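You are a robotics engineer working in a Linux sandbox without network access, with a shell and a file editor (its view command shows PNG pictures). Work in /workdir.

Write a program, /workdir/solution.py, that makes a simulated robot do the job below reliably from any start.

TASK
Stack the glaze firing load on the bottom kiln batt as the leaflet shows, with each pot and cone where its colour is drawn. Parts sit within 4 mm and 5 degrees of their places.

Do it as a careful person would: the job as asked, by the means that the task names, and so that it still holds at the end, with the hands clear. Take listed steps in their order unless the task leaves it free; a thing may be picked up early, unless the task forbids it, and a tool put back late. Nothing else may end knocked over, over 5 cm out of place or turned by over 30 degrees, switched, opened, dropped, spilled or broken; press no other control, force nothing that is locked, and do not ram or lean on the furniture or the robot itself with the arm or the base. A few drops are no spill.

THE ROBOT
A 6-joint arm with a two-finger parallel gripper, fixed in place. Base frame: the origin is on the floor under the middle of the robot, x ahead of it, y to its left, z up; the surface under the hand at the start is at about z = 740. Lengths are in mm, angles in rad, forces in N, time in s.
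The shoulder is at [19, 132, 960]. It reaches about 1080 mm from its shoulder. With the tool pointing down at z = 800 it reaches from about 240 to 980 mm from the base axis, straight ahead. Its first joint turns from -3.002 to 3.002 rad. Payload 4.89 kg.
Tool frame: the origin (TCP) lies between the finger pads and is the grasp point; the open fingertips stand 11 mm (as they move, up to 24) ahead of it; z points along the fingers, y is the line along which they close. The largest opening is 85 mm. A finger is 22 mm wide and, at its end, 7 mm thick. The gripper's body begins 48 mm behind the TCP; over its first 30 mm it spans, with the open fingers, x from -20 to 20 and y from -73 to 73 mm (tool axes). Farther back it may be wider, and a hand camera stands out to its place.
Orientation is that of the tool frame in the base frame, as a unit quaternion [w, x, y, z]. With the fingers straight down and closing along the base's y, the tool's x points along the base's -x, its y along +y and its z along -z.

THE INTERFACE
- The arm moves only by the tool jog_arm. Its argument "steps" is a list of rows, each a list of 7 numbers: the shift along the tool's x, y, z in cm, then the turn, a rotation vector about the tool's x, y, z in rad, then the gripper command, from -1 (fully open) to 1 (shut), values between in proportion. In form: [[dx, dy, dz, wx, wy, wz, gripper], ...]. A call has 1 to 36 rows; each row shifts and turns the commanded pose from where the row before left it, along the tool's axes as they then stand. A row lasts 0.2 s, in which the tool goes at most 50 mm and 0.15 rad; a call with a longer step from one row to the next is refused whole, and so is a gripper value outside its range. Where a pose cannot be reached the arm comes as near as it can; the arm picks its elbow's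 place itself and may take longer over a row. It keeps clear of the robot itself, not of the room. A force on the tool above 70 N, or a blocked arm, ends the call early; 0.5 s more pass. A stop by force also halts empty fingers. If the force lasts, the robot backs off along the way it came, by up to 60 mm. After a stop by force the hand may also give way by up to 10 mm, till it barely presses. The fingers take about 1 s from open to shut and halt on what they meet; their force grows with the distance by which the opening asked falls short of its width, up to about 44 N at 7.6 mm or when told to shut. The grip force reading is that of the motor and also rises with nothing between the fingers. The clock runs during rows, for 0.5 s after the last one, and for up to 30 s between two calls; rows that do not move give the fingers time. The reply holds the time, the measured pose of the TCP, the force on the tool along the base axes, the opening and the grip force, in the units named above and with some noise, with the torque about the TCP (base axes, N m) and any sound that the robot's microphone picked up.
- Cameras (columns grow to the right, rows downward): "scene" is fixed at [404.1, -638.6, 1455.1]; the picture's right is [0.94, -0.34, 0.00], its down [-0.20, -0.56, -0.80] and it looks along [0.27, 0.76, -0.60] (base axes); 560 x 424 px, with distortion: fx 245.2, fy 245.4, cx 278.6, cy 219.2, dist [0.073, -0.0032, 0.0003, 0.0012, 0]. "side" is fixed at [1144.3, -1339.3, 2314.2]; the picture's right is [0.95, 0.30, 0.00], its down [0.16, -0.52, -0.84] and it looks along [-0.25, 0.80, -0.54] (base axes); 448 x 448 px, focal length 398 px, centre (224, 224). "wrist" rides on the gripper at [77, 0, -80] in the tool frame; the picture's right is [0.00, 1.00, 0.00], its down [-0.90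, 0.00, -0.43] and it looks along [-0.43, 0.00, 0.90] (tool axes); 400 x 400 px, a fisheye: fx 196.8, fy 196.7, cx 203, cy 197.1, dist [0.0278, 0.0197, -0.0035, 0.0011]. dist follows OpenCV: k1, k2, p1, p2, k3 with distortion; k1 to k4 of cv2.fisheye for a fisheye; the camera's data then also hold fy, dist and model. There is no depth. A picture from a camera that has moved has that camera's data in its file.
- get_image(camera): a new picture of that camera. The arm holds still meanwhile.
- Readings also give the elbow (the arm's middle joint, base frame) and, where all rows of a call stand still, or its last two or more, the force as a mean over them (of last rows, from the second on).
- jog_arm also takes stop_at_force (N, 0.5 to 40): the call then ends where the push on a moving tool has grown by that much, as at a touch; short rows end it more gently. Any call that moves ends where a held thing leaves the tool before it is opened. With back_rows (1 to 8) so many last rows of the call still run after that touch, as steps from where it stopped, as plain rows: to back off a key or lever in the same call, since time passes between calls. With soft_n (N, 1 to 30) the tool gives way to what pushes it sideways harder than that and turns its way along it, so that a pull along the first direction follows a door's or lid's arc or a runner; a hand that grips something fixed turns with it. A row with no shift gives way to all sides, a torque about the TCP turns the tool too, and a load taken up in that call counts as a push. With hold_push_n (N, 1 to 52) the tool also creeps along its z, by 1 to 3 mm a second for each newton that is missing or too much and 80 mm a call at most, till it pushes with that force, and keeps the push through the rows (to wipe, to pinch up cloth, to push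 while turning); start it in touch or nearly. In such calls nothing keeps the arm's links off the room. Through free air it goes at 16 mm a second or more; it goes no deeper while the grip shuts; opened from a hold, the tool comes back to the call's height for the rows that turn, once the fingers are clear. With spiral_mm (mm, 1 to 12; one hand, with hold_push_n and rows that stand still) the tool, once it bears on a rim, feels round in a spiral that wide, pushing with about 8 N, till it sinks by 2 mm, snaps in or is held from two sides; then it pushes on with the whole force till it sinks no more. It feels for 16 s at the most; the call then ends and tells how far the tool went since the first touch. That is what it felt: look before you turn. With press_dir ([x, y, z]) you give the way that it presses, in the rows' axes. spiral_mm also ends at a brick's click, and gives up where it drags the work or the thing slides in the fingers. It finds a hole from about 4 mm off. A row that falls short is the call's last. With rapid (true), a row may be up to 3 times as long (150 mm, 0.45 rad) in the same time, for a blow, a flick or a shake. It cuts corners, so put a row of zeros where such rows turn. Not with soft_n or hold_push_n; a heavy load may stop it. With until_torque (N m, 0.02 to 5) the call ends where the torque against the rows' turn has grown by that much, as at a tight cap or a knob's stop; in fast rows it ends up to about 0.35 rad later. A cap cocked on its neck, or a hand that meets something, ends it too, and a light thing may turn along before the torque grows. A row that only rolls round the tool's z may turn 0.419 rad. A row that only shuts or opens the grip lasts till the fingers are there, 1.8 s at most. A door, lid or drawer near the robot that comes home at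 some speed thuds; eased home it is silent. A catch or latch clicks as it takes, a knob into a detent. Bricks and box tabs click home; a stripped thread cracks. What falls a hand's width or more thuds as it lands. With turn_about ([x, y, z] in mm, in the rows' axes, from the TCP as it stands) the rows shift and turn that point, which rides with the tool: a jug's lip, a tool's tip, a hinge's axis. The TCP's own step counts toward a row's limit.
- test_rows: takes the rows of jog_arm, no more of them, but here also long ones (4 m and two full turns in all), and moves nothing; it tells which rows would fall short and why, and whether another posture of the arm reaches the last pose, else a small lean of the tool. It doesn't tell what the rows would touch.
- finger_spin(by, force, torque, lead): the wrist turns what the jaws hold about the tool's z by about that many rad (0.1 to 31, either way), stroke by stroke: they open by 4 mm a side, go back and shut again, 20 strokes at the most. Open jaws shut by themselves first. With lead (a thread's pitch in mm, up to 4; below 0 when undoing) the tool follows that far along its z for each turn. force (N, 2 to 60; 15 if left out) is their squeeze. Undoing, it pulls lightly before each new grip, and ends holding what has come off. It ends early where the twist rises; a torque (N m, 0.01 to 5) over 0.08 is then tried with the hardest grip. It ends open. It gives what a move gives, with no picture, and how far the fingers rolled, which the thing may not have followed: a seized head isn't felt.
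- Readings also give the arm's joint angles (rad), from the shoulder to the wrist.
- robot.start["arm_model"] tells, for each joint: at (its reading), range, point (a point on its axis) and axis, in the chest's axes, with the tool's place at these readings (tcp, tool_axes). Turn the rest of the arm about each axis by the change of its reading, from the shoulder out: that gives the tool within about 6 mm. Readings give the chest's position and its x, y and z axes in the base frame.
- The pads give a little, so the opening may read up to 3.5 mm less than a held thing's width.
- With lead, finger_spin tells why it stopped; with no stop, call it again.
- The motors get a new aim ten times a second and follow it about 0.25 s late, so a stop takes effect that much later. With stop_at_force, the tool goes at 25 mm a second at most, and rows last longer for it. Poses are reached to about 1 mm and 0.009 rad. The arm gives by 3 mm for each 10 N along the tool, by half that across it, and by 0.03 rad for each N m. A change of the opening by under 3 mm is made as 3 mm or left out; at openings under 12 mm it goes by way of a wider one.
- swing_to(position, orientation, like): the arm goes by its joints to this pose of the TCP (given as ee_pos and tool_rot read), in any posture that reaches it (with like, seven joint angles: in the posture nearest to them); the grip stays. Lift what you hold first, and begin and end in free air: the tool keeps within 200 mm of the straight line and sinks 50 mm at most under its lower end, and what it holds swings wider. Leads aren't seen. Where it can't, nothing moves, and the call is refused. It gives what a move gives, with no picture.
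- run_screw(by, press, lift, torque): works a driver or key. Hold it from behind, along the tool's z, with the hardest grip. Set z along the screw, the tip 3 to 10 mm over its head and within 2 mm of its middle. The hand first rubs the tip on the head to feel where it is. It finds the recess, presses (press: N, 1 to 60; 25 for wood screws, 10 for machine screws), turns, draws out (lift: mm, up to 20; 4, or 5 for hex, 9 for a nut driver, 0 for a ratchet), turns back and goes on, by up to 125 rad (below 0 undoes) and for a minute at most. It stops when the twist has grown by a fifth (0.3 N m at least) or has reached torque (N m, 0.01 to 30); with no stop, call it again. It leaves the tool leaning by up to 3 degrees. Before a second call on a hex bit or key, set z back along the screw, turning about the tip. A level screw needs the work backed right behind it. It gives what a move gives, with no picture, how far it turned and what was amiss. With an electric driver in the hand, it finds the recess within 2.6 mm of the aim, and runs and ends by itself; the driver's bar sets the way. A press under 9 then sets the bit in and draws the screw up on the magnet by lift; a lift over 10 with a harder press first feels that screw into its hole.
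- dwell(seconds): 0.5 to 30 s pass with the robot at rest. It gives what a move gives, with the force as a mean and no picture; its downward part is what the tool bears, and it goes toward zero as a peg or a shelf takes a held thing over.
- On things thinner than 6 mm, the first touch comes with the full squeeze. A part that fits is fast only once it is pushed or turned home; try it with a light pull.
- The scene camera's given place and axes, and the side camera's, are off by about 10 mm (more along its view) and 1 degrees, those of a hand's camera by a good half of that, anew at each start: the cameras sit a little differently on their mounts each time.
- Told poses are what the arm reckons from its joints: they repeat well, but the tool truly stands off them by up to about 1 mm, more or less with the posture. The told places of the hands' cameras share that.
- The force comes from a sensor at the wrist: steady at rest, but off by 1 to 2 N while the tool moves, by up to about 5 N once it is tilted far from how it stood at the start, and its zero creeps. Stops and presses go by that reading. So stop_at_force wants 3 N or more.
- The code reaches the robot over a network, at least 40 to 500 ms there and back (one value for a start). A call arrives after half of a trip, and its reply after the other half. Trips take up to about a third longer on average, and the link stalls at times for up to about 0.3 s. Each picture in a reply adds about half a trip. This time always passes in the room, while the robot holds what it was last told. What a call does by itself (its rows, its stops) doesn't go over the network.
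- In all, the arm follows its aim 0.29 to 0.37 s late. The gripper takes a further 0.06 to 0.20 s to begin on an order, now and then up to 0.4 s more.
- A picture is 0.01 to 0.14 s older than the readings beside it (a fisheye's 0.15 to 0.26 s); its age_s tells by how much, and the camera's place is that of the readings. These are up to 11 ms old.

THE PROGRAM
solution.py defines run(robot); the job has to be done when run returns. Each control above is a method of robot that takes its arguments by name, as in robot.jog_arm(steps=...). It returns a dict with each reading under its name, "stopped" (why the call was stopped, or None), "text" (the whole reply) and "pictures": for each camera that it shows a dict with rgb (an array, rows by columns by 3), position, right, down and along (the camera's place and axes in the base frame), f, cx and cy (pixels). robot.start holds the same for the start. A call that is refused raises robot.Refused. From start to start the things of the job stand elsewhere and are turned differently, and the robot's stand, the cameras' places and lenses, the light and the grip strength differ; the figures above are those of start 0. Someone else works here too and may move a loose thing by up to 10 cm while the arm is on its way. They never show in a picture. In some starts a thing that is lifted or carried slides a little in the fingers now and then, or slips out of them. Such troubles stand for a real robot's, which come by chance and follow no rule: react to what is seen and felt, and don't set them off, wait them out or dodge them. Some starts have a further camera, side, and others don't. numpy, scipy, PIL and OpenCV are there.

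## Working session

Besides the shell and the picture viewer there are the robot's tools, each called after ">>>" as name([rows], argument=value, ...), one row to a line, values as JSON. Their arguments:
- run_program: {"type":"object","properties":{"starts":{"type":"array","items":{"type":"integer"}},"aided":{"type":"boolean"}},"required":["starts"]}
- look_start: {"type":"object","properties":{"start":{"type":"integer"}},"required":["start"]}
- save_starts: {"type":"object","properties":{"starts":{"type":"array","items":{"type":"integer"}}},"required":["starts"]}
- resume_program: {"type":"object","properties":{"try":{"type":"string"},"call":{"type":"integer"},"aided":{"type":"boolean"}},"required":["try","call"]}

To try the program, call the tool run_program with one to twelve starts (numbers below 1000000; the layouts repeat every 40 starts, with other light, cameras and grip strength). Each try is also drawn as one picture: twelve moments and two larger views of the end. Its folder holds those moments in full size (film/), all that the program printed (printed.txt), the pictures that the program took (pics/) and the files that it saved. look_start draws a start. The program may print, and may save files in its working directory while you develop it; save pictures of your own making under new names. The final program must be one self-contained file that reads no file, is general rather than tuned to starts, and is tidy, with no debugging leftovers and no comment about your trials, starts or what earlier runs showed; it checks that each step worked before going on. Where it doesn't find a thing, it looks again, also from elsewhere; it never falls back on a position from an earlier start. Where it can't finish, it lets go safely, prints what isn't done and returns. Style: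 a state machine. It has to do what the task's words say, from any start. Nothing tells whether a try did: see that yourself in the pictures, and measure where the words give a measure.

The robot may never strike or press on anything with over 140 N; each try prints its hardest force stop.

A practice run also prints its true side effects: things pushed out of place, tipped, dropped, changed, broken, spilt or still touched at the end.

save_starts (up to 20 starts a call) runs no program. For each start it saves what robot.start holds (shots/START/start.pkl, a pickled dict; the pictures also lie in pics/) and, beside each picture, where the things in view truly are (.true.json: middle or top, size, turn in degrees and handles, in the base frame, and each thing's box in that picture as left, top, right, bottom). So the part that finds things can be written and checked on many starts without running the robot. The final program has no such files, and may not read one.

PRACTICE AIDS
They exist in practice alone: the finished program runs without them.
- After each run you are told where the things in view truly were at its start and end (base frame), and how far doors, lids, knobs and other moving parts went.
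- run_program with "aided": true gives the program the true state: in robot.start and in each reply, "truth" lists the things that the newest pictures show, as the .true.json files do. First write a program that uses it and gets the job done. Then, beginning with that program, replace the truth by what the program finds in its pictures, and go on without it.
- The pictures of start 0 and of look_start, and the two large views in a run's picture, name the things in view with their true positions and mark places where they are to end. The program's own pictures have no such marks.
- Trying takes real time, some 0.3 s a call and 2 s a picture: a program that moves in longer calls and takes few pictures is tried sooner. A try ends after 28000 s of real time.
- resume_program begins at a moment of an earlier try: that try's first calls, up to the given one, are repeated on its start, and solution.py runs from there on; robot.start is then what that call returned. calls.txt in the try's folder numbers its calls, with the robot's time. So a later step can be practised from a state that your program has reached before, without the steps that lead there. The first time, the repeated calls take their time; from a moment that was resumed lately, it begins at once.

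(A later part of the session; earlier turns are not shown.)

```bash
cd /workdir; grep -c "lack \[\] false \[\]" survey_new.txt; ls -d runs/022* runs/021* runs/020*; for d in runs/022* runs/021*; do echo $d $(ls $d/pics 2>/dev/null | wc -l); done; cat dev.py; cat src/i_arm.py; df -h /workdir | tail -1
```

```text
40
runs/020_start1083
runs/020_start1085
runs/020_start1088
runs/020_start1089
runs/020_start1093
runs/020_start1095
runs/020_start1101
runs/020_start1106
runs/021_start1128
runs/021_start1131
runs/021_start1138
runs/021_start1141
runs/021_start1146
runs/021_start1155
runs/021_start1156
runs/021_start1186
runs/022_start1128
runs/022_start1128 66
runs/021_start1128 186
runs/021_start1131 216
runs/021_start1138 188
runs/021_start1141 226
runs/021_start1146 190
runs/021_start1155 186
runs/021_start1156 194
runs/021_start1186 226
import sys,pickle,glob,os,time; sys.path.insert(0,'/workdir/src')
import importlib
for f in sorted(glob.glob('/workdir/src/[a-j]_*.py')):
    globals().update(vars(importlib.import_module(os.path.basename(f)[:-3])))
np.set_printoptions(suppress=True,linewidth=200)
def load(path):
    L=pickle.load(open(path+'/log.pkl','rb'))
    s=L[0]['state']; cam=Camera(L[0]['pictures']['wrist'],Pose(rotation_of(s['tool_rot']),s['ee_pos']))
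    V=[];T={}
    for l in L:
        v=View(l['pictures']['wrist'],cam,l['state']['width']); v.tag=l.get('tag'); v.truth=l.get('truth',[]); V.append(v)
        for t in l.get('truth',[]): T[(t['name'],tuple(t['centre']))]=t
    return cam,V,list(T.values())
def named(T,n): return [t for t in T if n in t['name']]
def tpose(t): return flat_pose(*t['centre'][:2],t['foot_top_z'][0],np.radians(t['yaw']))
def overlay(v,bodies,zoom=3,centre=None,half=None,others=()):
    im=cv2.resize(v.rgb.astype(np.uint8)[:,:,::-1],None,fx=zoom,fy=zoom,interpolation=cv2.INTER_CUBIC).copy()
    m=cv2.resize(v.clear.astype(np.float32),None,fx=zoom,fy=zoom); cs,_=cv2.findContours((m>.5).astype(np.uint8),cv2.RETR_LIST,cv2.CHAIN_APPROX_NONE); cv2.drawContours(im,cs,-1,(255,255,0),1)
    for b in bodies:
        _,px,_,k=visible_contour(b,v,[o for o in [*bodies,*others] if o is not b])
        for p,kk in zip((px+.5)*zoom-.5,k): cv2.circle(im,tuple((p*16).round().astype(int)),12,[(0,0,255),(255,0,255),(0,200,0)][kk],-1,cv2.LINE_AA,4)
    if centre is not None:
        c=((v.pixels(np.asarray(centre,float))+.5)*zoom).astype(int); h=int(half*zoom)
        im=cv2.copyMakeBorder(im,2000,2000,2000,2000,cv2.BORDER_CONSTANT)[c[1]-h+2000:c[1]+h+2000,c[0]-h+2000:c[0]+h+2000]
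    return im
def sheet(ims,n,name='v/a.png'):
    ims=list(ims)
    while len(ims)%n: ims.append(np.zeros_like(ims[0]))
    cv2.imwrite(name,np.vstack([np.hstack(ims[i:i+n]) for i in range(0,len(ims),n)]))
RUNS=sorted(glob.glob('/workdir/runs/007_*'))+sorted(glob.glob('/workdir/runs/006_*'))
def calibrated(r):
    cam,V,T=load(r)
    b=Body(BATT,tpose(named(T,'batt')[0]),LEVEL); s=Body(SHELF,tpose(named(T,'shelf')[0]),LEVEL*[1,1,100,1,1,1])
    fit([b,s],V,(10,8,6,4,3,2,1.5,1.5),camera=cam); cam.calibrated=True
    for v in V: v.forget()
    return cam,V,T,b,s

def setup(r):
    cam,V,T=load(r); O=[v for v in V if v.tag=='over']
    P=find_plates(O,cam); cam.calibrated=True
    for v in V: v.forget()
    fit(P,V,(3,2,1.5,1.5),camera=cam)
    L=find_leaflet(O,P)
    return cam,V,T,P,L
def F(x,n=1): return np.round(np.asarray(x,float),n).tolist()
KINDS={k.name:k for k in(BATTS,SHELVES,SETTERS,POTS,PROPS,HOLDERS,CONES)}
def dataset(name):
    r=glob.glob('/workdir/runs/'+name)[0]; st,L,*rest=pickle.load(open(r+'/log.pkl','rb'))
    D=pickle.load(open(r+'/set.pkl','rb')) if os.path.exists(r+'/set.pkl') else rest[1]
    cam=Camera(st['pictures']['wrist'],Pose(rotation_of(st['tool_rot']),st['ee_pos'])); cam.told_mount=Pose(*D['mount']); cam.correct(D['error']); cam.calibrated=True
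    leaflet=Body(LEAFLET,Pose(*D['leaflet']),LEVEL,'white'); V=[]
    for k in D['looks']:
        o=L[k['call']-1][2]; v=View(o['pictures']['wrist'],cam,k['width']); v.call,v.state,v.truth=k['call'],k['state'],o.get('truth',[]); v.parts=[]; v.part=None; v.leaflet=leaflet
        for n,c,p,held,placed,mine in k['parts']:
            q=Part(KINDS[n],c,Pose(*p)); q.held,q.placed=held,placed; v.parts.append(q)
            if mine: v.part=q
        v.goal=k['goal'] and Pose(*k['goal']); V.append(v)
    return cam,V
def of(v,kind): return next(p for p in v.parts if p.kind is kind)
def rest(v,p): return [q for q in v.parts if q is not p]+[v.leaflet]
import builtins
def _f(x):
    if isinstance(x, Pose): return "<%.1f %.1f %.1f y%.0f t%.0f>" % (*x.p, np.degrees(x.yaw), np.degrees(x.tilt))
    if isinstance(x, (float, np.floating)): return "%.2f" % x
    if isinstance(x, np.ndarray): return "[" + " ".join(_f(v) for v in x) + "]"
    if isinstance(x, (tuple, list)): return "(" + " ".join(_f(v) for v in x) + ")"
    return str(x)
builtins.note=lambda *a: os.environ.get('LOUD') and print(*map(_f,a),flush=True)
def truth_of(start):
    import json; T={}
    for f in glob.glob(f'/workdir/shots/{start%40}/pics/*.true.json'):
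        J=json.load(open(f))
        for t in (J if isinstance(J,list) else J['things']): T[(t['name'],tuple(t['centre']))]=t
    return list(T.values())
def from_pics(name,first=0,last=10**9,widths=85):
    import json
    V=[];cam=None
    for f in sorted(glob.glob(f'/workdir/runs/{name}/pics/*_wrist.json')):
        J=json.load(open(f)); J['rgb']=cv2.imread(f[:-4]+'png')[:,:,::-1]; n=int(os.path.basename(f)[:3])
        if cam is None: cam=Camera(J,Pose(rotation_of([0,0,1,0]),np.array(J['position'])-rotation_of([0,0,1,0])@[77,0,-80]))
        elif first<=n<=last: V.append(View(J,cam,widths))
    return cam,V
from functools import lru_cache
@lru_cache(None)
def rundata(name):
    r='/workdir/runs/'+name; st,L,_=pickle.load(open(r+'/log.pkl','rb')); return st,L,pickle.load(open(r+'/states.pkl','rb'))
def bench_at(name,call,state=None):
    st,L,S=rundata(name); c,n,D=[s for s in S if s[0]<=call and state in(None,s[1])][-1]
    B=Bench([],Body(LEAFLET,Pose(*D['leaflet']),LEVEL,'white')); B.places=places_for(['blue','yellow','teal','pink','green'],['red','white','grey']); B.mine=None
    B.boards=[Body(BOARD,Pose(*p),LEVEL,'board') for p in D['boards']]; B.fixtures=[Body(RACK if r else BATTENS,Pose(*p)) for r,p in D['fixtures']]
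    for k,col,p,held,i,mine,standing in D['parts']:
        q=Part(KINDS[k],col,Pose(*p),STANDING if standing else LOOSE); q.held=held; B.parts.append(q)
        if i is not None: B.places[i].part=q
        if mine: B.mine=q
    for pl in B.places:
        if pl.part: pl.seat=B.only(pl.base).pose.inv()@pl.part.pose
    cam=Camera(st['pictures']['wrist'],Pose(rotation_of(st['tool_rot']),st['ee_pos'])); cam.told_mount=Pose(*D['mount']); cam.correct(D['error']); cam.calibrated=True; cam.cast=D['cast']
    B.cam,B.name,B.D=cam,name,D
    return B
def views_at(B,a,b):
    L=rundata(B.name)[1]; V=[]
    for i in range(a,b+1):
        if L[i-1][0]=='get_image':
            w=next(L[j][2]['width'] for j in range(i-2,-1,-1) if L[j][0]!='get_image'); v=View(L[i-1][2]['pictures']['wrist'],B.cam,w); v.call=i; v.truth=L[i-1][2].get('truth',[]); V.append(v)
    return V
def true_at(name,call,what):
    return [(t['name'],t['centre'],t['yaw'],t['tilt']) for t in rundata(name)[1][call-1][2].get('truth',[]) if what in t['name']]
from h_plan import *
# ---------------------------------------------------------------- driving the robot


class Trouble(Exception):
    """A move or a check did not work out."""


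class Arm:
    """The robot's controls, in terms of tool poses and openings."""

    def __init__(self, robot):
        self.robot, self.opening = robot, 85.0
        self.read(robot.start)
        self.camera = Camera(robot.start["pictures"]["wrist"], self.tool)

    def read(self, reply):
        self.tool = Pose(rotation_of(reply["tool_rot"]), reply["ee_pos"])
        self.joints = np.delete(reply["joint angles"], 2)
        self.width, self.stopped = float(reply["width"]), reply.get("stopped")
        self.leant = "leant on" in reply.get("text", "")
        self.force, self.grip_force = np.array(reply["ft_force"], float), float(reply["finger_force"])  #dev

    def jog(self, poses, still=0, **options):
        """Go through the poses, one a row. Returns why the arm stopped early, or None."""
        poses, command = [*poses, *[poses[-1]] * still], float(np.clip(1 - 2 * self.opening / 85, -1, 1))
        for first in range(0, len(poses), 36):
            chunk = [self.tool, *poses[first:first + 36]]
            rows = [[*(a.to_local(b.p) / 10).tolist(), *rotvec(a.R.T @ b.R).tolist(), command]
                    for a, b in zip(chunk, chunk[1:])]
            try:
                self.read(self.robot.jog_arm(steps=rows, **options))
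            except self.robot.Refused as refusal:
                raise Trouble(f"a move was refused ({refusal})") from refusal
            if self.stopped:
                break
        return self.stopped

    def follow(self, path, pace=1.0, still=3):
        """Run along a path, speeding up and slowing down gently."""
        path = [self.tool, *path]
        rows = np.cumsum([0] + [max(np.divide(apart(a, b), (43 * pace, 0.135 * pace))) + 1e-6
                                for a, b in zip(path, path[1:])])
        count = int(rows[-1]) + 3
        speeds = np.minimum(np.minimum(np.arange(count) + 1, count - np.arange(count)), 3)
        places = np.interp(np.cumsum(speeds) / speeds.sum() * rows[-1], rows, np.arange(len(path)))
        poses = [between(path[int(place)], path[min(int(place) + 1, len(path) - 1)], place % 1) for place in places]
        if self.jog(poses, still):
            raise Trouble(self.stopped)
        if apart(self.tool, path[-1])[0] > 9:
            raise Trouble("the arm fell short of a pose")

    def line(self, goal, pace=0.6, still=3):
        self.follow(straight(self.tool, goal), pace, still)

    def feel(self, waypoints, force, slow=0.0):
        """Go through waypoints, the last stretch slowly, till the tool meets something. Returns whether it did."""
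        poses, end = [], waypoints[-1]
        for a, b in zip([self.tool, *waypoints], waypoints):
            count = int(max(np.divide(apart(a, b), (1.2, 0.01)))) + 1
            poses += [between(a, b, (index + 1) / count) for index in range(count)]
        return bool(self.jog([pose for index, pose in enumerate(poses)
                              if index % 4 == 3 or apart(pose, end)[0] <= slow + 1e-6], stop_at_force=force))

    def set_opening(self, opening):
        if opening != self.opening:
            self.opening = opening
            self.jog([self.tool], 1)

    def look(self):
        picture = self.robot.get_image(camera="wrist")["pictures"]["wrist"]
        self.camera.note(picture, self.tool)
        return View(picture, self.camera, self.width)
/dev/vda        252G   14G   68G  17% /
```

```bash
cd /workdir; cat src/h_plan.py
```

```text
from g_search import *
# ---------------------------------------------------------------- keeping clear


@lru_cache(maxsize=None)
def hand_shape(opening):
    return Shape(hand_pieces(opening), spacing=5.0)


def arm_balls(q):
    """Centres and radii of balls that fill the arm, the gripper's body and the camera."""
    elbow, end, side, wrist, tool = arm_points(q)
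    z, link = tool.R[:, 2], unit(wrist - end - WRIST_SIDE * side)
    shoulder, upper_arm = ARM_FOOT + UPPER_ARM_SIDE * side, elbow - ARM_FOOT
    rods = [(shoulder, shoulder + 0.75 * upper_arm, (73, 73), 16),
            (shoulder + 0.75 * upper_arm, shoulder + upper_arm, (75, 83), 8),
            (elbow + 15 * side, elbow + 170 * side, (71, 71), 7),
            (elbow + FOREARM_SIDE * side, end + FOREARM_SIDE * side, (69, 67), 18),
            (end, end + WRIST_SIDE * side, (60, 58), 7),
            (end + WRIST_SIDE * side - 20 * link, wrist, (58, 58), 7),
            (wrist - 20 * z, tool.p - 110 * z, (58, 44), 8),
            (tool.to_world((80, 0, -92)), tool.to_world((45, 0, -130)), (29, 29), 3)]
    return (np.vstack([np.linspace(a, b, count) for a, b, _, count in rods]),
            np.concatenate([np.linspace(*radii, count) for _, _, radii, count in rods]))


class Room:
    """The things to keep clear of. With slack, the hand and the arm may come that much closer to them."""

    def __init__(self, bodies, slack=0.0):
        skins = [body.pose.to_world(body.shape.skin) for body in bodies]
        self.walls = [body for body in bodies if body.shape in (LEAFLET, FENCE)]
        self.slabs = [body for body in bodies if body.shape.radius > 70 and body not in self.walls]
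        small = [skin for skin, body in zip(skins, bodies) if body.shape.radius <= 70]
        self.small = np.vstack([np.zeros((0, 3)), *small])
        self.cones = [body for body in bodies if body.shape is CONE]
        self.tree, self.slack = cKDTree(np.vstack([np.zeros((1, 3))] + skins)), slack

    def arm_gap(self, q):
        centres, radii = arm_balls(q)
        distances = self.tree.query(centres, distance_upper_bound=125)[0]
        stand = np.maximum(np.hypot(centres[:, 0], centres[:, 1]) - STAND_RADIUS, centres[:, 2] - STAND_TOP)
        return float((np.min([distances, stand, centres[:, 2] - TABLE_Z], axis=0) - radii).min())

    def gaps(self, body):
        """A body's distance from small things, from the leaflet or the fence, and from slabs or the table."""
        near = self.small[np.abs(self.small - body.centre).max(1) < body.shape.radius + 15]
        skin = body.pose.to_world(body.shape.skin)
        low = skin[skin[:, 2] < max([TABLE_Z] + [slab.top for slab in self.slabs]) + 25]
        walls = [wall for wall in self.walls if wall.gap(body.centre) < body.shape.radius + 40]
        return (body.gap(near).min(initial=40.0),
                min([40.0] + [wall.gap(skin).min() for wall in walls]),
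                min([skin[:, 2].min() - TABLE_Z] + [slab.gap(low).min(initial=40.0) for slab in self.slabs]))

    def tightness(self, tool, opening):
        """A cost for having the hand there: infinite if that is out of reach or touches something."""
        q = joints_for(tool, 0.03 * self.slack)
        arm = -np.inf if q is None else self.arm_gap(q) + self.slack
        if arm < 3:
            return np.inf
        hand = Body(hand_shape(round(opening)), tool)
        small, wall, slab = np.add(self.gaps(hand), self.slack)
        if small < 2 or wall < 5 or slab < 1:
            return np.inf
        cone = min([40.0] + [hand.gap(cone.pose.to_world(CONE.frame)).min() for cone in self.cones
                             if np.linalg.norm(cone.centre - tool.p) < 90])
        return (2.0 * np.exp(-(small - 2) / 4) + 3.0 * np.exp(-(cone - 2) / 2.5) + 0.3 * np.exp(-slab)
                + 2.0 * np.exp(-(min(arm, wall) - 3) / 7) + 2.0 * np.exp(-(q[2] - JOINT_LOW[2]) / 0.15)
                + 0.5 * np.exp(-(JOINT_HIGH[5] - abs(q[5])) / 0.1))

    def column(self, tool, opening):
        """The cost of coming straight down to a pose."""
        cost = 0.0
        for rise in (0, 18, 45, 80):
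            cost = max(cost, self.tightness(tool.shifted(rise * UP), opening))
            if cost == np.inf:
                break
        return cost


# ---------------------------------------------------------------- choosing a grip

EVERY_WAY = np.radians(np.arange(0, 360, 15))
LEANS = np.radians([0, 8, 16, 24, 32, 40, 50, 60, 75, 90, 105, 120, 135, 150, 180])
LET_GO, CONE_LET_GO = 12.0, 7.5

# A way to set the pads on a part, at a height and a place along the hand's heading. That spot lies at a depth
# from the fingertips or, without a depth, as high as their lowest corner and by toe towards that corner.
Way = namedtuple("Way", "cost height depth place toe", defaults=(None, 0.0, 7.0))

# For each kind: the headings of the hand, its greatest lean, the width, and the ways.
GRIPS = {
    SETTERS: (EVERY_WAY, 0.9, 51.0, [Way(0.0, 2.0), Way(0.8, 4.5), Way(0.5, 2.0, toe=0.0), Way(1.5, 2.0, toe=-7.0)]),
    POTS: (EVERY_WAY, np.pi, 46.0, [Way(0.0, 39, 12), Way(0.5, 39, 6)]),
    PROPS: (EVERY_WAY, np.pi, 26.0, [Way(0.0, 48, 14), Way(0.3, 48, 5), Way(0.6, 57, 8), Way(0.8, 34, 5)]),
    SHELVES: (np.radians([90, 270]), 0.3, 31.5, [Way(0.0, -5.0, toe=0.0), Way(1.0, 1.5, toe=0.0)]),
    HOLDERS: (BOTH_WAYS, 0.9, 28.0, [Way(0.0, 2.0), Way(1.0, 6.0), Way(2.0, 9.5)]
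              + [Way(abs(place - 6) / 20, 2.0, place=place) for place in (-42, -32, -18, 18, 32, 42)]),
    CONES: (np.radians([0, 60, 120, 180, 240, 300]), 0.9, 13.5, [Way(0.0, 15.0, toe=4.0), Way(1.0, 19.0)]),
}


class Grip:
    """A way to hold a part: hold is the part's pose in the tool frame.

    A rough grip only serves to put a part where it can be taken properly; it is given in a frame on the floor that
    the part lies on. Its fingers may come askew and turn the part about the upright as they shut.
    """

    def __init__(self, kind, yaw, lean, way, skew=0.0, floor=None, width=None):
        self.width, self.rough, self.skew = width or GRIPS[kind][2], floor is not None, abs(skew)
        self.opening = min((self.width + 22 * abs(np.sin(skew))) / np.cos(skew) + LET_GO + 2, 85.0)
        self.let_go = self.opening if self.rough else self.width + (CONE_LET_GO if kind is CONES else LET_GO)
        self.cost = way.cost + 1.2 * min(abs(lean), 1.0) ** 1.5 + 2 * abs(skew) + 2 * self.rough
        self.cost += 4 * max(-lean, 0) * (kind is CONES and not self.rough)
        self.sort = (way, lean) if kind.period == ROUND and not self.rough else (way, lean, yaw)
        R, tip = tool_rotation(yaw, lean), fingertip(self.width)
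        spot = way.place * heading(yaw * (not self.rough)) + way.height * UP
        if kind is CONES and not self.rough:
            spot += 2.25 * np.cos(3 * yaw) * heading(yaw - np.pi / 2)
        if way.depth is None:
            pad = R @ (way.toe * np.clip(lean / 0.45, -1, 1), 0, tip - 4)
            pad[2] = min((R @ (x, 0, tip))[2] for x in (-11, 11))
        else:
            pad = R @ (0, 0, tip - way.depth)
        tool, floor = Pose(R, spot - pad), floor or Pose()
        self.hold, self.approach = (floor @ tool).inv(), floor @ tool.turned((0, 0, skew), spot)


@lru_cache(maxsize=None)
def grips_for(kind):
    yaws, most_lean, _, ways = GRIPS[kind]
    leans = [sign * lean for lean in LEANS if lean <= most_lean for sign in ((1, -1) if 0 < lean < np.pi else (1,))]
    return [Grip(kind, *choice) for choice in product(yaws, leans, ways)]


@lru_cache(maxsize=None)
def rough_grips_for(kind):
    """For a far holder, for a lying prop by its ends, and for a lying cone by the pads' corners."""
    skews = np.radians([0, 15, -15, 28, -28, 38, -38])
    if kind is PROPS:
        floor = Pose([(0, 0, 1), (1, 0, 0), (0, 1, 0)], (-13, 0, PROP.middle[2]))
        choices = product(BOTH_WAYS, np.radians([0, 12, -12, 24, -24, 34, -34]), [Way(0.5, 2.5, toe=0.0)])
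        return [Grip(kind, *choice, floor=floor, width=2 * PROP.middle[2]) for choice in choices]
    if kind is CONES:
        faces = [Pose(np.column_stack([UP, np.cross(UP, down), -down]), 4.55 * down)
                 for down in map(heading, np.radians([90, 210, 330]))]
        ways = [Way(abs(place - 21) / 12, 1.3, place=place, toe=11.0) for place in (13, 21, 28, 35)]
        leans = np.radians([0, 22, -22, 35, -35, 45, -45, 55, -55])
        return [Grip(kind, *choice) for choice in product(BOTH_WAYS, leans, ways, skews, faces)]
    ways = [Way(abs(place) / 25, 2.0, place=place) for place in (-42, -30, -15, 0, 15, 30, 42)]
    choices = product(BOTH_WAYS, np.radians([24, -24, 34, -34, 44, -44]), ways, skews)
    return [Grip(kind, yaw, lean, way, skew, Pose()) for yaw, lean, way, skew in choices
            if kind is HOLDERS and abs(way.place) + 26 * abs(np.sin(skew)) < 50]


def equivalents(kind, pose):
    """The poses in which a part of this kind would look the same."""
    turns = EVERY_WAY if kind.period == ROUND else np.arange(0, 2 * np.pi - 0.1, kind.period)
    return [pose @ flat_pose(0, 0, 0, turn) for turn in turns]


def levelled(part):
    """The part's pose; a round one is spun till its y axis lies level."""
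    if part.kind.period != ROUND or part.pose.tilt < 0.05:
        return part.pose
    up = part.pose.R[2]
    return part.pose @ flat_pose(0, 0, 0, np.arctan2(up[1], up[0]))


def handy(tool):
    """Whether the fingers point downward and close about level."""
    return tool.R[2, 2] < -0.4 and abs(tool.R[2, 1]) < 0.6


def best_setting(kind, goal, grip, room, hold=None, roll=0.0):
    """The cheapest tool pose that puts a part in this grip at the goal, as (cost, tool)."""
    best = (np.inf, None)
    tools = [pose @ (hold or grip.hold).inv() for pose in equivalents(kind, goal)]
    joints = [joints_for(tool, 0.03 * room.slack) if handy(tool) else None for tool in tools]
    options = [(0.15 * abs(q[5] - roll), tool) for q, tool in zip(joints, tools) if q is not None]
    for cost, tool in sorted(options, key=cost_of):
        if cost + 0.1 < best[0]:
            best = min(best, (cost + room.column(tool, grip.let_go), tool), key=cost_of)
    return best


def can_shut(part, grip, tool, room):
    """Whether the fingers, which reach farther as they shut, and the part that they turn keep clear of the room."""
    if any(room.tightness(tool, opening) == np.inf for opening in (grip.width, (grip.width + grip.opening) / 2)):
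        return False
    before, after = (min(room.gaps(Body(part.shape, pose.shifted(3 * UP)))) for pose in (part.pose, tool @ grip.hold))
    return not grip.skew or after > min(1, before - 1)


def plan_move(part, goals, grips, others, shunned=()):
    """The cheapest grip that takes the part and sets it at one of the goals, which are given with their costs.

    Returns (cost, grip, tool at the part, goal).
    """
    here, pose = Room(others if part.kind is SHELVES else [*others, part]), levelled(part)
    there, shutting = Room([other for other in others if not rides_on(other, part)]), Room(others, 1.0)
    options, settings, best = [], {}, (np.inf, None, None, None)
    for grip in grips:
        tool = pose @ grip.approach
        if handy(tool) and joints_for(tool) is not None:
            options.append((grip.cost + 3 * abs(tool.R[2, 1]) + 1.5 * shunned.count(grip), grip, tool))
    for cost, grip, tool in sorted(options, key=cost_of):
        if cost + 0.8 * min(map(cost_of, settings.values()), default=0.0) + 0.15 > best[0]:
            break
        if cost + settings.get(grip.sort, [0.0])[0] < best[0]:
            cost += here.column(tool, grip.opening)
            if cost < best[0] and can_shut(part, grip, tool, shutting):
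                if grip.sort not in settings:
                    settings[grip.sort] = min([(extra + best_setting(part.kind, goal, grip, there)[0], goal)
                                               for extra, goal in goals], key=cost_of, default=(np.inf, None))
                best = min(best, (cost + settings[grip.sort][0], grip, tool, settings[grip.sort][1]), key=cost_of)
    return best


# ---------------------------------------------------------------- sliding a part that no grip fits

# The shut fingertips in a part's hollow, on its top or behind it. They come down at spot, given in the part's frame,
# go down by press from the touch, and move by play before the part follows.
Hook = namedtuple("Hook", "spot press play opening hold", defaults=(0.8, 3.0, 1.0, None))
HOOK_TURNS, HOOK_LEANS, QUARTERS = np.arange(-0.5, 0.6, 0.125), np.arange(0.45, 0.9, 0.08), np.arange(4) * np.pi / 2
DRAW_TURNS, PUSH_TURNS = np.radians(np.arange(-100, 101, 25)), np.radians(np.arange(-20, 21, 10))
DRAW_LENGTHS = (12, 20, 30, 40, 55, 70, 90, 115, 140)


def lies(part):
    return part.kind in (POTS, PROPS, CONES) and abs(part.pose.R[2, 2]) < 0.5


def hook_spots(part, x, out):
    """The points to set the fingertips on, with their costs; on a holder they lie by the hole at x."""
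    pose, up = part.pose, part.pose.R[:, 2]
    if part.kind is SETTERS:
        return [(0.0, pose.p + SETTER_FLOOR * up - 10 * out), (1.0, pose.p + 10.8 * up - 23 * out)]
    hole = pose.to_world((x, 0, HOLDER_THICK))
    return [(0.0, hole - 5 * up), (1.0, hole - 2 * up - 4.5 * out), (1.6, hole + x / 2.9 * pose.R[:, 0])]


def pulls(part):
    """Ways to draw a setter or the holder towards the robot: where along it, the hooks and the directions."""
    for x, _ in CONE_SPOTS[::2] if part.kind is HOLDERS else CONE_SPOTS[1:2]:
        out, hooks = azimuth_of(part.pose.to_world((x, 0, 0))), []
        for (cost, spot), turn, lean, back in product(hook_spots(part, x, heading(out)), HOOK_TURNS, HOOK_LEANS,
                                                      BOTH_WAYS):
            R = tool_rotation(out + turn + back, lean, out + turn)
            edge = R @ (-11 * np.sign(R[2, 0]), 0, fingertip(0))
            hooks.append((cost + abs(turn) + abs(lean - 0.6), Hook(part.pose.to_local(spot)), Pose(R, spot - edge)))
        yield x, hooks, [(0.4 * abs(turn), -heading(out + turn)) for turn in DRAW_TURNS]


def pushes(part):
    """The same for pushing a lying part along its axis. A cone doesn't roll, so it may also be pushed sideways."""
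    skin, axis = part.pose.to_world(part.shape.skin) - part.centre, np.arctan2(*part.pose.R[1::-1, 2])
    for yaw in axis + QUARTERS[::1 if part.kind is CONES else 2]:
        way, hooks = heading(yaw), []
        rear = np.array([*part.centre[:2], part.bottom]) + (skin @ way).min() * way
        for aside, rise, lean, turn in product((0, 5, -5), (0, 5), (0.0, 0.25, 0.5), QUARTERS):
            play = 5 + 5 * abs(np.sin(turn))
            spot = rear - (11 + play) * way + aside * np.cross(UP, way) + rise * UP
            R = tool_rotation(yaw + turn, lean, azimuth_of(spot))
            tip = R @ (0, 0, fingertip(0)) - (np.abs(R[2, :2]) @ (11, 8) + 2) * UP
            hook = Hook(part.pose.to_local(spot), -1.0, play)
            hooks.append(((abs(aside) + rise + play) / 5 + lean, hook, Pose(R, spot - tip)))
        yield 0.0, hooks, [(2 * abs(turn), heading(yaw + turn)) for turn in PUSH_TURNS]


def trailed(pose, x, draw, length):
    """Where a part gets to when it is drawn by its middle, or at x; then it trails like a cart of that length."""
    if not x:
        return pose.shifted(draw)
    for _ in range(10):
        hook = pose.to_world((x, 0, 0)) + draw / 10
        axis = np.sign(x) * (hook - pose.to_world((x - np.sign(x) * length, 0, 0)))
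        pose = flat_pose(*hook, np.arctan2(axis[1], axis[0])) @ flat_pose(-x, 0, 0)
    return pose


def hardness(part, room):
    """A quick measure of how hard it is to take a part. Where no grip fits, it goes by the reach."""
    best, pose = 8 + max(reach_of(part.pose.p) - 850, 0) / 3, levelled(part)
    for grip in (rough_grips_for if part.kind is CONES else grips_for)(part.kind)[::2]:
        tool = pose @ grip.approach
        if grip.cost < best and handy(tool) and abs(tool.R[2, 1]) < 0.3:
            best = min(best, grip.cost + room.tightness(tool, grip.opening))
    return best


def plan_drag(part, others):
    """The cheapest way to slide a part to where it is easier to take. Returns (cost, hook, tool at the part, goal)."""
    room, options, best = Room(others), [], (np.inf, None, None, None)
    if not (lies(part) or (part.kind in (HOLDERS, SETTERS) and part.pose.tilt < 0.5)):
        return best
    foot = part.bottom if lies(part) else part.pose.p[2]
    under = [slab for slab in room.slabs if slab.beside(part.centre) < 30 and abs(slab.top - foot) < 6]
    floor = max((slab.top for slab in under), default=TABLE_Z)
    start = part.pose if lies(part) else flat_pose(*part.pose.p[:2], floor, part.pose.yaw)
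    landing, higher = Room([*others, part]) if lies(part) else room, Room([one for one in others if one.top > foot + 5])

    def margins(pose):
        """From all that stands higher, from small things, the leaflet and slabs, and of its middle from an edge."""
        body = Body(part.shape, pose.shifted(3 * UP))
        return (higher.tree.query(pose.to_world(part.shape.skin))[0].min(), *room.gaps(body),
                max((-slab.beside(body.centre) for slab in under), default=40.0))

    needed = np.minimum((6, 14, 14, 1, 35), np.subtract(margins(start), 1))
    for x, hooks, ways in (pushes if lies(part) else pulls)(part):
        hooks = [(cost, landing.column(tool, 0), hook, tool) for cost, hook, tool in hooks]
        hooks = sorted((hook for hook in hooks if hook[1] < np.inf), key=lambda hook: sum(hook[:2]))
        for cost, way in ways if hooks else []:
            for length in DRAW_LENGTHS:
                goal, *extremes = (trailed(start, x, length * way, cart) for cart in (130, 85, 900))
                left = np.min([margins(pose) for pose in extremes], axis=0)
                if np.any(left < needed):
                    break
                pushed = max(-np.sign(x) * length * way @ start.R[:, 0] - 20, 0)
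                extra = length / 40 + pushed / 20 + 8 * np.exp(-left[0] / 12) + hardness(part.copy(goal), room)
                options.append((cost + extra, hooks, length * way, goal))
    for extra, hooks, draw, goal in sorted(options, key=cost_of):
        for cost, tightness, hook, tool in hooks:
            if extra + cost + 2 * tightness < best[0]:
                end = tool.shifted(draw + hook.play * unit(draw))
                way = [room.tightness(pose, 0) for pose in straight(tool, end)]
                cost += 2 * max(tightness, *way, room.column(end, 0))
                best = min(best, (extra + cost, hook, tool, goal), key=cost_of)
    return best


# ---------------------------------------------------------------- routes and places to look from

CRUISING_Z = BOARD_Z + 80.0
SIDE_STEPS = np.vstack([ring(35, 10, count=8), ring(80, 20, count=8)])


def swing(a, b):
    """The poses on the way from a to b when all joints turn evenly."""
    first, last = joints_for(a, 0.12), joints_for(b, 0.12)
    count = int(max(apart(a, b)[0] / 18, np.abs(last - first).max() / 0.08)) + 1
    return [arm_points(q)[4] for q in np.linspace(first, last, count + 1)[1:-1]] + [b]


def raised(tool, height):
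    """The pose lifted to a height, and drawn in if that is needed to reach it."""
    inward = unit((ARM_FOOT - tool.p) * LEVEL_PART)
    for back in range(0, 260, 20):
        pose = tool.shifted(max(0.0, height - tool.p[2]) * UP + back * inward)
        if joints_for(pose, 0.12) is not None:
            return pose
    return None


def find_route(start, goal, room, opening, load=None):
    """A clear way, as low as may be: up, round by the joints and down, if need be by steps aside. Else None."""

    def gaps(tool):
        q = joints_for(tool, 0.12)
        if q is None:
            return np.full(4, -np.inf)
        around = room.gaps(Body(hand_shape(round(opening)), tool))
        if load:
            around = np.minimum(around, room.gaps(Body(load[0], tool @ load[1])))
        return np.array([room.arm_gap(q), *around])

    def clear(path):
        return all(np.all(gaps(pose) >= needed) for pose in path)

    def way_up(tool, height, steps):
        for foot in [tool, *map(tool.shifted, steps)]:
            top = raised(foot, height)
            path = top and [tool, *(straight(tool, foot) if foot is not tool else []), *straight(foot, top)]
            if path and clear(path):
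                return path
        return None

    needed = np.minimum([8, 15, 15, 15], np.minimum(gaps(start), gaps(goal)) - 1.5)
    hanging = max(tool.p[2] - Body(load[0], tool @ load[1]).bottom for tool in (start, goal)) if load else 24.0
    for steps, lift in product(([], SIDE_STEPS), (0, 30, 60, 100, 160, 240, 330)):
        height = max(min(start.p[2], goal.p[2]), CRUISING_Z + hanging) + lift
        up = way_up(start, height, steps)
        down = up and way_up(goal, height, steps)
        across = down and swing(up[-1], down[-1])
        if across and clear(across):
            return up[1:] + across + down[-2::-1]
    return None


def vantages(arm, point, distance, bodies, seen_from=(), facing=None):
    """Poses that show a point, from another side than the given eyes did; the best first."""
    room, mount, out = Room(bodies), arm.camera.mount, azimuth_of(point)
    screens = [body for body in bodies if body.gap(point) > 8]
    options = []
    for yaw in EVERY_WAY:
        for lean, towards in ((0, 0), (0.3, out), (0.55, out), (0.35, yaw)):
            R = tool_rotation(yaw, lean, towards)
            for back, farther in ((0, 0), (0, 70), (70, 0), (140, 0), (0, 160)):
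                eye = point - R @ mount.R[:, 2] * (distance + farther) - back * heading(out)
                tool = Pose(R, eye - R @ mount.p)
                q = joints_for(tool) if min(eye[2], tool.p[2]) > 865 and reach_of(tool.p) > LEAST_REACH else None
                if q is not None:
                    cost = 0.6 * lean + (back + farther) / 90 + np.abs(q - arm.joints) @ [0.5, 0.3, 0.3, 0.2, 0.3, 0.2]
                    for old in seen_from:
                        cost += 2.5 * np.exp(-(angle_between(eye - point, old - point) / 0.5) ** 2)
                    cost += 0 if facing is None else 4 * angle_between(eye - point, facing) ** 2
                    heapq.heappush(options, (cost, len(options), False, tool, eye))
    while options and options[0][0] < np.inf:
        cost, index, checked, tool, eye = heapq.heappop(options)
        if checked:
            yield tool
        elif not Body(hand_shape(85), tool).hides(point[None], eye, 12)[0]:
            cost += 2 * room.tightness(tool, 85) + 3 * any(body.hides(point[None], eye)[0] for body in screens)
            heapq.heappush(options, (cost, index, True, tool, eye))
```

```bash
cd /workdir; cat src/a_geo.py src/c_parts.py; cat t_end.py; cat t_flip.py
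```

```text
"""Stack the glaze firing load on the bottom kiln batt as the leaflet shows.

The wrist camera finds the batt, the shelf and the leaflet, reads the colours off the leaflet and finds the parts by
fitting their shapes to its pictures. A state machine (Job) then takes the leaflet's steps in order; for each part it
plans a grip, looks, picks, carries, sets down by feel and checks. Lengths are in mm, angles in rad, forces in N.
"""
import copy
import heapq
from collections import namedtuple
from enum import Enum
from functools import lru_cache
from itertools import islice, product

import cv2
import numpy as np
from scipy import ndimage
from scipy.spatial import ConvexHull, cKDTree
from scipy.spatial.transform import Rotation

# ---------------------------------------------------------------- geometry

UP, LEVEL_PART = np.array([0.0, 0.0, 1.0]), np.array([1.0, 1.0, 0.0])
TABLE_Z = 740.0


def unit(v):
    v = np.asarray(v, float)
    return v / (np.linalg.norm(v, axis=-1, keepdims=True) + 1e-12)


def rot(vector):
    return Rotation.from_rotvec(np.asarray(vector, float)).as_matrix()


def rotvec(R):
    return Rotation.from_matrix(R).as_rotvec()


def rot_z(angle):
    c, s = np.cos(angle), np.sin(angle)
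    return np.array([[c, -s, 0.0], [s, c, 0.0], [0.0, 0.0, 1.0]])


def heading(angle):
    return np.array([np.cos(angle), np.sin(angle), 0.0])


def angle_between(a, b):
    return float(np.arccos(np.clip(unit(a) @ unit(b), -1, 1)))


def cost_of(option):
    return option[0]


def wrap(angle, period=2 * np.pi):
    return (angle + period / 2) % period - period / 2


class Pose:
    """A rigid frame: rotation R and origin p."""

    def __init__(self, R=None, p=(0, 0, 0)):
        self.R = np.eye(3) if R is None else np.asarray(R, float)
        self.p = np.asarray(p, float)

    def __matmul__(self, other):
        return Pose(self.R @ other.R, self.R @ other.p + self.p)

    def inv(self):
        return Pose(self.R.T, -self.R.T @ self.p)

    def to_world(self, points):
        return np.asarray(points, float) @ self.R.T + self.p

    def to_local(self, points):
        return (np.asarray(points, float) - self.p) @ self.R

    def shifted(self, shift):
        return Pose(self.R, self.p + shift)

    def turned(self, vector, pivot):
        """Turned by a rotation vector about a point."""
        return Pose(rot(vector), pivot) @ self.shifted(-pivot)

    def nudged(self, twist):
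        """Shifted by twist[:3] and turned by twist[3:], both in its own axes."""
        return Pose(self.R @ rot(twist[3:]), self.p + self.R @ twist[:3])

    @property
    def yaw(self):
        return float(np.arctan2(self.R[1, 0], self.R[0, 0]))

    @property
    def tilt(self):
        return angle_between(self.R[:, 2], UP)


def between(a, b, share):
    return Pose(a.R @ rot(share * rotvec(a.R.T @ b.R)), a.p + share * (b.p - a.p))


def apart(a, b):
    """The distance and the angle between two poses."""
    return float(np.linalg.norm(a.p - b.p)), float(np.arccos(np.clip((np.trace(a.R.T @ b.R) - 1) / 2, -1, 1)))


def straight(a, b):
    distance, angle = apart(a, b)
    count = int(max(distance / 20, angle / 0.08)) + 1
    return [between(a, b, (index + 1) / count) for index in range(count)]


def flat_pose(x, y, z, yaw=0.0):
    return Pose(rot_z(yaw), (x, y, z))


def tool_rotation(yaw, lean=0.0, lean_yaw=None):
    """Fingers down with the camera looking towards yaw; they lean towards lean_yaw."""
    towards = heading(yaw if lean_yaw is None else lean_yaw)
    return rot(np.cross(towards, UP) * lean) @ rot_z(yaw) @ np.diag([-1.0, 1.0, -1.0])


# ---------------------------------------------------------------- the arm

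ARM_FOOT, STAND_RADIUS, STAND_TOP = np.array([60.0, 0.0, 960.0]), 255.0, 815.0
UPPER_ARM, FOREARM, WRIST_LINK, WRIST_TO_TCP = 425.0, 392.0, 100.0, 242.1
UPPER_ARM_SIDE, FOREARM_SIDE, WRIST_SIDE = 138.0, 7.0, 134.0
LEAST_REACH, MOST_REACH = 320.0, 1130.0
JOINT_LOW = np.array([-2.9, -1.6, 0.22, -1.1, 0.3, -2.98])
JOINT_HIGH = np.array([2.9, 1.9, 2.7, 4.7, 2.84, 2.98])


def reach_of(point):
    return float(np.hypot(*(point - ARM_FOOT)[:2]))


def azimuth_of(point):
    return float(np.arctan2(*(point - ARM_FOOT)[1::-1]))


def joints_for(tool, leeway=0.0):
    """The six joint angles for a tool pose (elbow up), or None if out of reach."""
    z = tool.R[:, 2]
    wrist = tool.p - WRIST_TO_TCP * z - ARM_FOOT
    span = np.hypot(wrist[0], wrist[1])
    if span < WRIST_SIDE + 60:
        return None
    base = np.arctan2(wrist[1], wrist[0]) - np.arcsin(WRIST_SIDE / span)
    out, side = heading(base), heading(base + np.pi / 2)
    link = unit(np.cross(z, side))
    end = wrist - WRIST_LINK * link
    r, h = end @ out, end[2]
    cos_bend = (r * r + h * h - UPPER_ARM ** 2 - FOREARM ** 2) / (2 * UPPER_ARM * FOREARM)
    if abs(cos_bend) > 1:
        return None
    bend = np.arccos(cos_bend)
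    lift = np.arctan2(r, h) - np.arctan2(FOREARM * np.sin(bend), UPPER_ARM + FOREARM * cos_bend)
    pitch = lift + bend + np.arctan2(link[2], link @ out)
    across = np.cross(link, z)
    roll = np.arctan2(np.cross(across, tool.R[:, 1]) @ z, across @ tool.R[:, 1])
    q = np.array([base, lift, bend, wrap(pitch - 1.8) + 1.8, angle_between(side, z), roll])
    return q if np.all(q > JOINT_LOW - leeway) and np.all(q < JOINT_HIGH + leeway) else None


def arm_points(q):
    """Elbow and forearm's end in the arm's plane, its normal, the wrist's centre and the tool."""
    out, side = heading(q[0]), heading(q[0] + np.pi / 2)
    elbow = ARM_FOOT + UPPER_ARM * (np.sin(q[1]) * out + np.cos(q[1]) * UP)
    end = elbow + FOREARM * (np.sin(q[1] + q[2]) * out + np.cos(q[1] + q[2]) * UP)
    rise = q[3] - q[1] - q[2]
    link = np.cos(rise) * out + np.sin(rise) * UP
    wrist = end + WRIST_SIDE * side + WRIST_LINK * link
    z = np.cos(q[4]) * side + np.sin(q[4]) * np.cross(side, link)
    across = np.cross(link, z)
    y = np.cos(q[5]) * across + np.sin(q[5]) * np.cross(z, across)
    tool = Pose(np.column_stack([np.cross(y, z), y, z]), wrist + WRIST_TO_TCP * z)
    return elbow, end, side, wrist, tool
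from b_shape import *
# ---------------------------------------------------------------- the parts
# Each part's frame lies in the middle of its underside; y points to the back of the drawings.

BOARD_Z = TABLE_Z + 9.0
BATT_THICK, SHELF_THICK, HOLDER_THICK = 12.0, 8.0, 16.0
PROP_HEIGHT, SETTER_FLOOR, HOLDER_FLOOR, CONE_SIDE = 65.5, 5.0, 4.0, 15.76
SETTER_SPOTS = [(-60.0, 32.0), (0.0, -36.0), (60.0, 32.0)]
STUD_SPOTS = [(0.0, 58.0), (-88.0, -58.0), (88.0, -58.0)]
SHELF_POT_SPOTS = [(-66.0, 36.0), (66.0, 36.0)]
FINGER_HOLES = [(-27.0, 0.0), (27.0, 0.0)]
HOLDER_SPOT = (0.0, -48.0)
CONE_SPOTS = [(-36.0, 0.0), (0.0, 0.0), (36.0, 0.0)]

BOARD = Shape([box(-124, 124, -159, 159, 0, BOARD_Z - TABLE_Z)], spacing=10.0)
BATTENS = Shape([box(x - 5, x + 5, -70, 70, -20, 0) for x in (-70, 70)], spacing=4.0)
RACK = Shape([box(-76, 76, -14, 14, 0, 11)], spacing=4.0)
BATT = Shape([box(-110, 110, -80, 80, 0, BATT_THICK)],
             [(ring(30.75, BATT_THICK, spot, 48), PRINT, FLAT) for spot in SETTER_SPOTS], 5.0)
SHELF = Shape([box(-105, 105, -75, 75, 0, SHELF_THICK)],
              [(ring(20.75, SHELF_THICK, spot), PRINT, FLAT) for spot in SHELF_POT_SPOTS]
              + [(rectangle(-55.7, 55.7, -65.7, -30.3, SHELF_THICK), PRINT, FLAT)]
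              + [(ring(15.5, SHELF_THICK, spot), CREASE, FLAT) for spot in FINGER_HOLES]
              + [(ring(6.5, SHELF_THICK, spot, 20), CREASE, FLAT) for spot in STUD_SPOTS], 4.0)
SETTER = Shape([turned((25.4, 0), (25.6, 10.8))],
               [(ring(21.4, 10.3), CREASE, NEAR_SIDE), (ring(19.55, 6.8), PRINT, INNER_WALL)])
POT = Shape([turned((15.4, 0), (21.5, 35.5)), turned((23, 34), (23, 43.3))], [(ring(20, 44.2), CREASE, FLAT)])
STEM = Shape([turned((13, 0), (13, PROP_HEIGHT))])
SPIGOT = Shape([turned((5.5, PROP_HEIGHT - 1), (5.4, 70.5), (3.8, 73), count=18)])
PROP = Shape(STEM.pieces + SPIGOT.pieces, [(ring(7, 0, count=18), CREASE, FLAT)])
HOLDER = Shape([box(-52, 52, -14, 14, 0, HOLDER_THICK)],
               [(ring(9.7, HOLDER_THICK, spot, 24), CREASE, FLAT) for spot in CONE_SPOTS])
CONE = Shape([turned((9.1, 0), (9.1, 26), (3.8, 58), count=3, phase=-np.pi / 2)], spacing=2.0)

# For the parts that bear others in hollows: what goes in, and where it stands.
HOLLOWS = {HOLDER: (CONE, [(*spot, HOLDER_FLOOR) for spot in CONE_SPOTS]), SETTER: (POT, [(0, 0, SETTER_FLOOR)])}

# The leaflet's frame lies in the middle of its lower edge, with y up the page and z out of it.
LEAFLET_SLOPE = np.radians(60.0)
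LEAFLET = Shape([box(-210, 210, 0, 302, -2, 0),
                 [(x, y, z) for x in (-208, 208) for y, z in ((3, -3), (200, -3), (72, -130))],
                 [(x, y, z) for x in (-210, 210) for y, z in ((0, -3), (2, -2), (97, -170), (99, -169))]],
                [(rectangle(x0, x1, y0, y1, 0), PRINT, FLAT) for x0, x1, y0, y1 in (
                    (-201, 201, 8.3, 270.5), (-201, 201, 95.5, 183.5), (-100.5, 100.5, 95.5, 270.5),
                    (0, 201, 8.3, 270.5))], 8.0)

# To the leaflet's right, this job's stretch of the bench ends and another's things stand. The arm keeps out of there.
FENCE = Shape([box(580, 700, -130, 380, 0, 265)], spacing=12.0)


class Rest:
    """A way for a part to lie.

    The headings differ in bulk and are searched for; the turns, added to them, only show in the edges.
    """

    def __init__(self, shape, turn, headings, turns):
        self.R, self.middle = rot(turn), shape.middle
        self.lift = -(shape.corners @ self.R[2]).min()
        self.headings, self.turns = headings, turns

    def pose(self, yaw, floor=0.0):
        """The part's pose with its middle over the origin."""
        R = rot_z(yaw) @ self.R
        return Pose(R, [*(-R @ self.middle)[:2], floor + self.lift])

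    def like(self, pose, floor):
        """The pose of this sort that is most like the given one."""
        axis = 0 if abs(self.R[2, 2]) > 0.9 else 2
        yaw = np.arctan2(*pose.R[1::-1, axis]) - np.arctan2(*self.R[1::-1, axis])
        return self.pose(yaw, floor).shifted(pose.to_world(self.middle) * LEVEL_PART)


class Kind:
    """A sort of part: its shape, the ways it may lie (the proper one first) and its symmetry about z."""

    def __init__(self, name, shape, period, rests):
        self.name, self.shape, self.period = name, shape, period
        self.rests = [Rest(shape, *rest) for rest in rests]


ONE_WAY, BOTH_WAYS, HALF_TURN, FULL_TURN = [0.0], [0.0, np.pi], np.arange(12) * np.pi / 12, np.arange(36) * np.pi / 18
UPRIGHT, ON_SIDE, OVERTURNED, ROUND = (0, 0, 0), (np.pi / 2, 0, 0), (np.pi, 0, 0), 0.0
BOARDS = Kind("board", BOARD, np.pi, [(UPRIGHT, FULL_TURN[:18], ONE_WAY)])
BATTS = Kind("batt", BATT, 2 * np.pi, [(UPRIGHT, FULL_TURN[:18], BOTH_WAYS)])
SHELVES = Kind("shelf", SHELF, 2 * np.pi, [(UPRIGHT, FULL_TURN[:18], BOTH_WAYS)])
SETTERS = Kind("setter", SETTER, ROUND, [(UPRIGHT, ONE_WAY, ONE_WAY), (OVERTURNED, ONE_WAY, ONE_WAY)])
POTS = Kind("pot", POT, ROUND, [(UPRIGHT, ONE_WAY, ONE_WAY), ((1.35, 0, 0), ONE_WAY, FULL_TURN[::6]),
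                                (OVERTURNED, ONE_WAY, ONE_WAY)])
PROPS = Kind("prop", PROP, ROUND, [(UPRIGHT, ONE_WAY, ONE_WAY), (ON_SIDE, HALF_TURN, BOTH_WAYS)])
HOLDERS = Kind("holder", HOLDER, np.pi, [(UPRIGHT, HALF_TURN, ONE_WAY), (ON_SIDE, HALF_TURN, BOTH_WAYS),
                                         (OVERTURNED, HALF_TURN, ONE_WAY)])
CONES = Kind("cone", CONE, 2 * np.pi / 3, [(UPRIGHT, ONE_WAY, HALF_TURN[:8:2]),
                                           ((-np.pi / 2, 0, 0), HALF_TURN, BOTH_WAYS)])
"""Errors of the finished load: from a run's aided log, or from 'truly, at the end' lines pasted into a file."""
import sys,pickle,re,numpy as np
def errors(T):
    b=[t for t in T if 'batt' in t[0]][0]; a=np.radians(b[2]); R=np.array([[np.cos(a),np.sin(a)],[-np.sin(a),np.cos(a)]])
    S=[(-60,32),(0,-36),(60,32)]
    W={'setter':(S,757),'prop':([(0,58),(-88,-58),(88,-58)],788),'blue':([S[0]],779),'yellow':([S[1]],779),'teal':([S[2]],779),'pink':([(-66,36)],848),'green':([(66,36)],848),
       'shelf':([(0,0)],822),'holder':([(0,-48)],834),'red':([(-36,-48)],860),'white':([(0,-48)],860),'grey':([(36,-48)],860)}
    out=[]
    for n,c,y,*r in T:
        k=next((k for k in W if k in n),None)
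        if not k: continue
        p=R@(np.array(c[:2])-b[1][:2])
        if 'firing' in n: t=np.radians(y-b[2]); p=p+2.27*np.array([-np.sin(t),np.cos(t)])
        d=min(np.hypot(*(p-s)) for s in W[k][0]); per={'shelf':360,'holder':180}.get(k,120 if 'firing' in n else 0)
        turn=(y-b[2]+per/2)%per-per/2 if per else 0
        out.append((k,round(float(d),1),round(c[2]-W[k][1]),round(turn),r[0] if r else 0))
    return out
def show(name,T):
    E=errors(T); print(name,len(E),'worst',max((e[1],e[0]) for e in E),'dz',max(abs(e[2]) for e in E),'turn',max((abs(e[3]),e[0]) for e in E),'tilt',max(e[4] for e in E))
for r in sys.argv[1:]:
    if r.endswith('.txt'):
        for l in open(r):
            if 'middle' in l: show(l.split()[0],[(n.strip(),list(map(float,c.split(','))),float(y)) for n,c,y in re.findall(r'([a-z ]+) middle \[([^\]]+)\], turned ([-\d.]+)',l.split(':')[-1])])
        continue
    st,L,*_=pickle.load(open(r+'/log.pkl','rb')); T={}
    for n,k,o in [l for l in L if l[0]=='get_image'][-6:]:
        for t in o.get('truth',[]): T[t['name'],tuple(t['centre'])]=(t['name'],t['centre'],t['yaw'],t['tilt'])
    show(r,list(T.values()))
from dev import *
for f in sorted(glob.glob('runs/02[3-8]_*/states.pkl'))[::-1]:
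    name=f.split('/')[1]
    try: st,L,S=rundata(name)
    except Exception: continue
    for i,(c,n,D) in enumerate(S):
        if n=='PLACE' and S[i-2][1]=='PICK':
            B=bench_at(name,c,'PLACE'); P=B.mine
            if P is None or P.kind is not CONES: continue
            V=views_at(B,c+1,c+1)
            if not V: continue
            v=V[0]; hold=Pose(*D['move']['hold']); T=[t for t in v.truth if P.colour in t['name'] and 'firing' in t['name']]
            flip=hold@flat_pose(0,0,0,np.pi/3); flip=flip.shifted(np.array([0,-2*hold.p[1],0]))
            r=[]
            for h in (hold,flip):
                best=None
                for reaches in ((3,2,1.5,1.5),(1.5,1.5),(0.8,)):
                    one=P.copy(v.tool@h,FIRM); fit([one],[v],reaches,others=B.things(P),axes=v.tool.R)
                    if best is None or one.support>best.support: best=one
                r.append('%.2f/%d'%(best.support,best.seen))
            print(name,c,P.colour,'y%.1f'%hold.p[1],T and round(np.degrees(wrap((v.tool@hold).yaw-np.radians(T[0]['yaw']),2*np.pi/3))),*r,flush=True)
    rundata.cache_clear()
```

```bash
cd /workdir; export OMP_NUM_THREADS=1 OPENBLAS_NUM_THREADS=1; for r in runs/02[3578]_*; do [ -f $r/log.pkl ] && python t_end.py $r 2>/dev/null; done
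```

```text
runs/023_start1168 15 worst (1.6, 'white') dz 0 turn (1, 'holder') tilt 0
runs/023_start1169 15 worst (3.4, 'white') dz 0 turn (2, 'white') tilt 0
runs/023_start1178 15 worst (2.3, 'white') dz 0 turn (1, 'white') tilt 0
runs/023_start1181 15 worst (2.4, 'red') dz 0 turn (1, 'white') tilt 0
runs/023_start1184 15 worst (2.1, 'white') dz 0 turn (1, 'red') tilt 0
runs/023_start1185 15 worst (1.9, 'white') dz 0 turn (2, 'red') tilt 0
runs/023_start1226 15 worst (3.1, 'green') dz 0 turn (1, 'white') tilt 0
runs/023_start1266 15 worst (2.7, 'red') dz 0 turn (1, 'white') tilt 0
runs/025_start2015 15 worst (2.4, 'red') dz 0 turn (1, 'red') tilt 0
runs/025_start2020 15 worst (3.0, 'white') dz 0 turn (1, 'white') tilt 0
runs/025_start2025 15 worst (2.0, 'white') dz 0 turn (1, 'red') tilt 0
runs/025_start2042 15 worst (1.9, 'green') dz 0 turn (2, 'white') tilt 0
runs/025_start2049 15 worst (1.5, 'white') dz 0 turn (3, 'red') tilt 0
runs/025_start2053 15 worst (3.3, 'red') dz 0 turn (1, 'white') tilt 0
runs/025_start2059 15 worst (2.9, 'red') dz 0 turn (1, 'white') tilt 0
runs/025_start2069 15 worst (2.1, 'pink') dz 0 turn (2, 'red') tilt 0
runs/027_start2124 15 worst (1.6, 'white') dz 0 turn (1, 'white') tilt 0
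runs/027_start2129 15 worst (1.5, 'setter') dz 0 turn (0, 'yellow') tilt 0
runs/027_start2133 15 worst (2.3, 'white') dz 0 turn (1, 'shelf') tilt 0
runs/027_start2139 15 worst (2.1, 'teal') dz 0 turn (4, 'white') tilt 0
runs/027_start2142 15 worst (1.3, 'green') dz 0 turn (2, 'red') tilt 0
runs/027_start2148 15 worst (2.8, 'red') dz 0 turn (2, 'white') tilt 0
runs/027_start2151 15 worst (2.1, 'green') dz 0 turn (1, 'shelf') tilt 0
runs/027_start2156 15 worst (2.2, 'teal') dz 0 turn (2, 'red') tilt 0
runs/028_start2208 15 worst (2.6, 'white') dz 0 turn (2, 'red') tilt 0
runs/028_start2211 15 worst (2.5, 'green') dz 0 turn (1, 'white') tilt 0
runs/028_start2218 15 worst (1.9, 'holder') dz 0 turn (1, 'holder') tilt 0
runs/028_start2221 15 worst (2.0, 'green') dz 0 turn (1, 'shelf') tilt 0
runs/028_start2226 15 worst (3.1, 'white') dz 0 turn (2, 'red') tilt 0
runs/028_start2235 16 worst (450.2, 'teal') dz 81 turn (39, 'white') tilt 21
runs/028_start2236 15 worst (4.0, 'red') dz 0 turn (1, 'red') tilt 0
runs/028_start2238 15 worst (3.1, 'red') dz 0 turn (2, 'white') tilt 0
```

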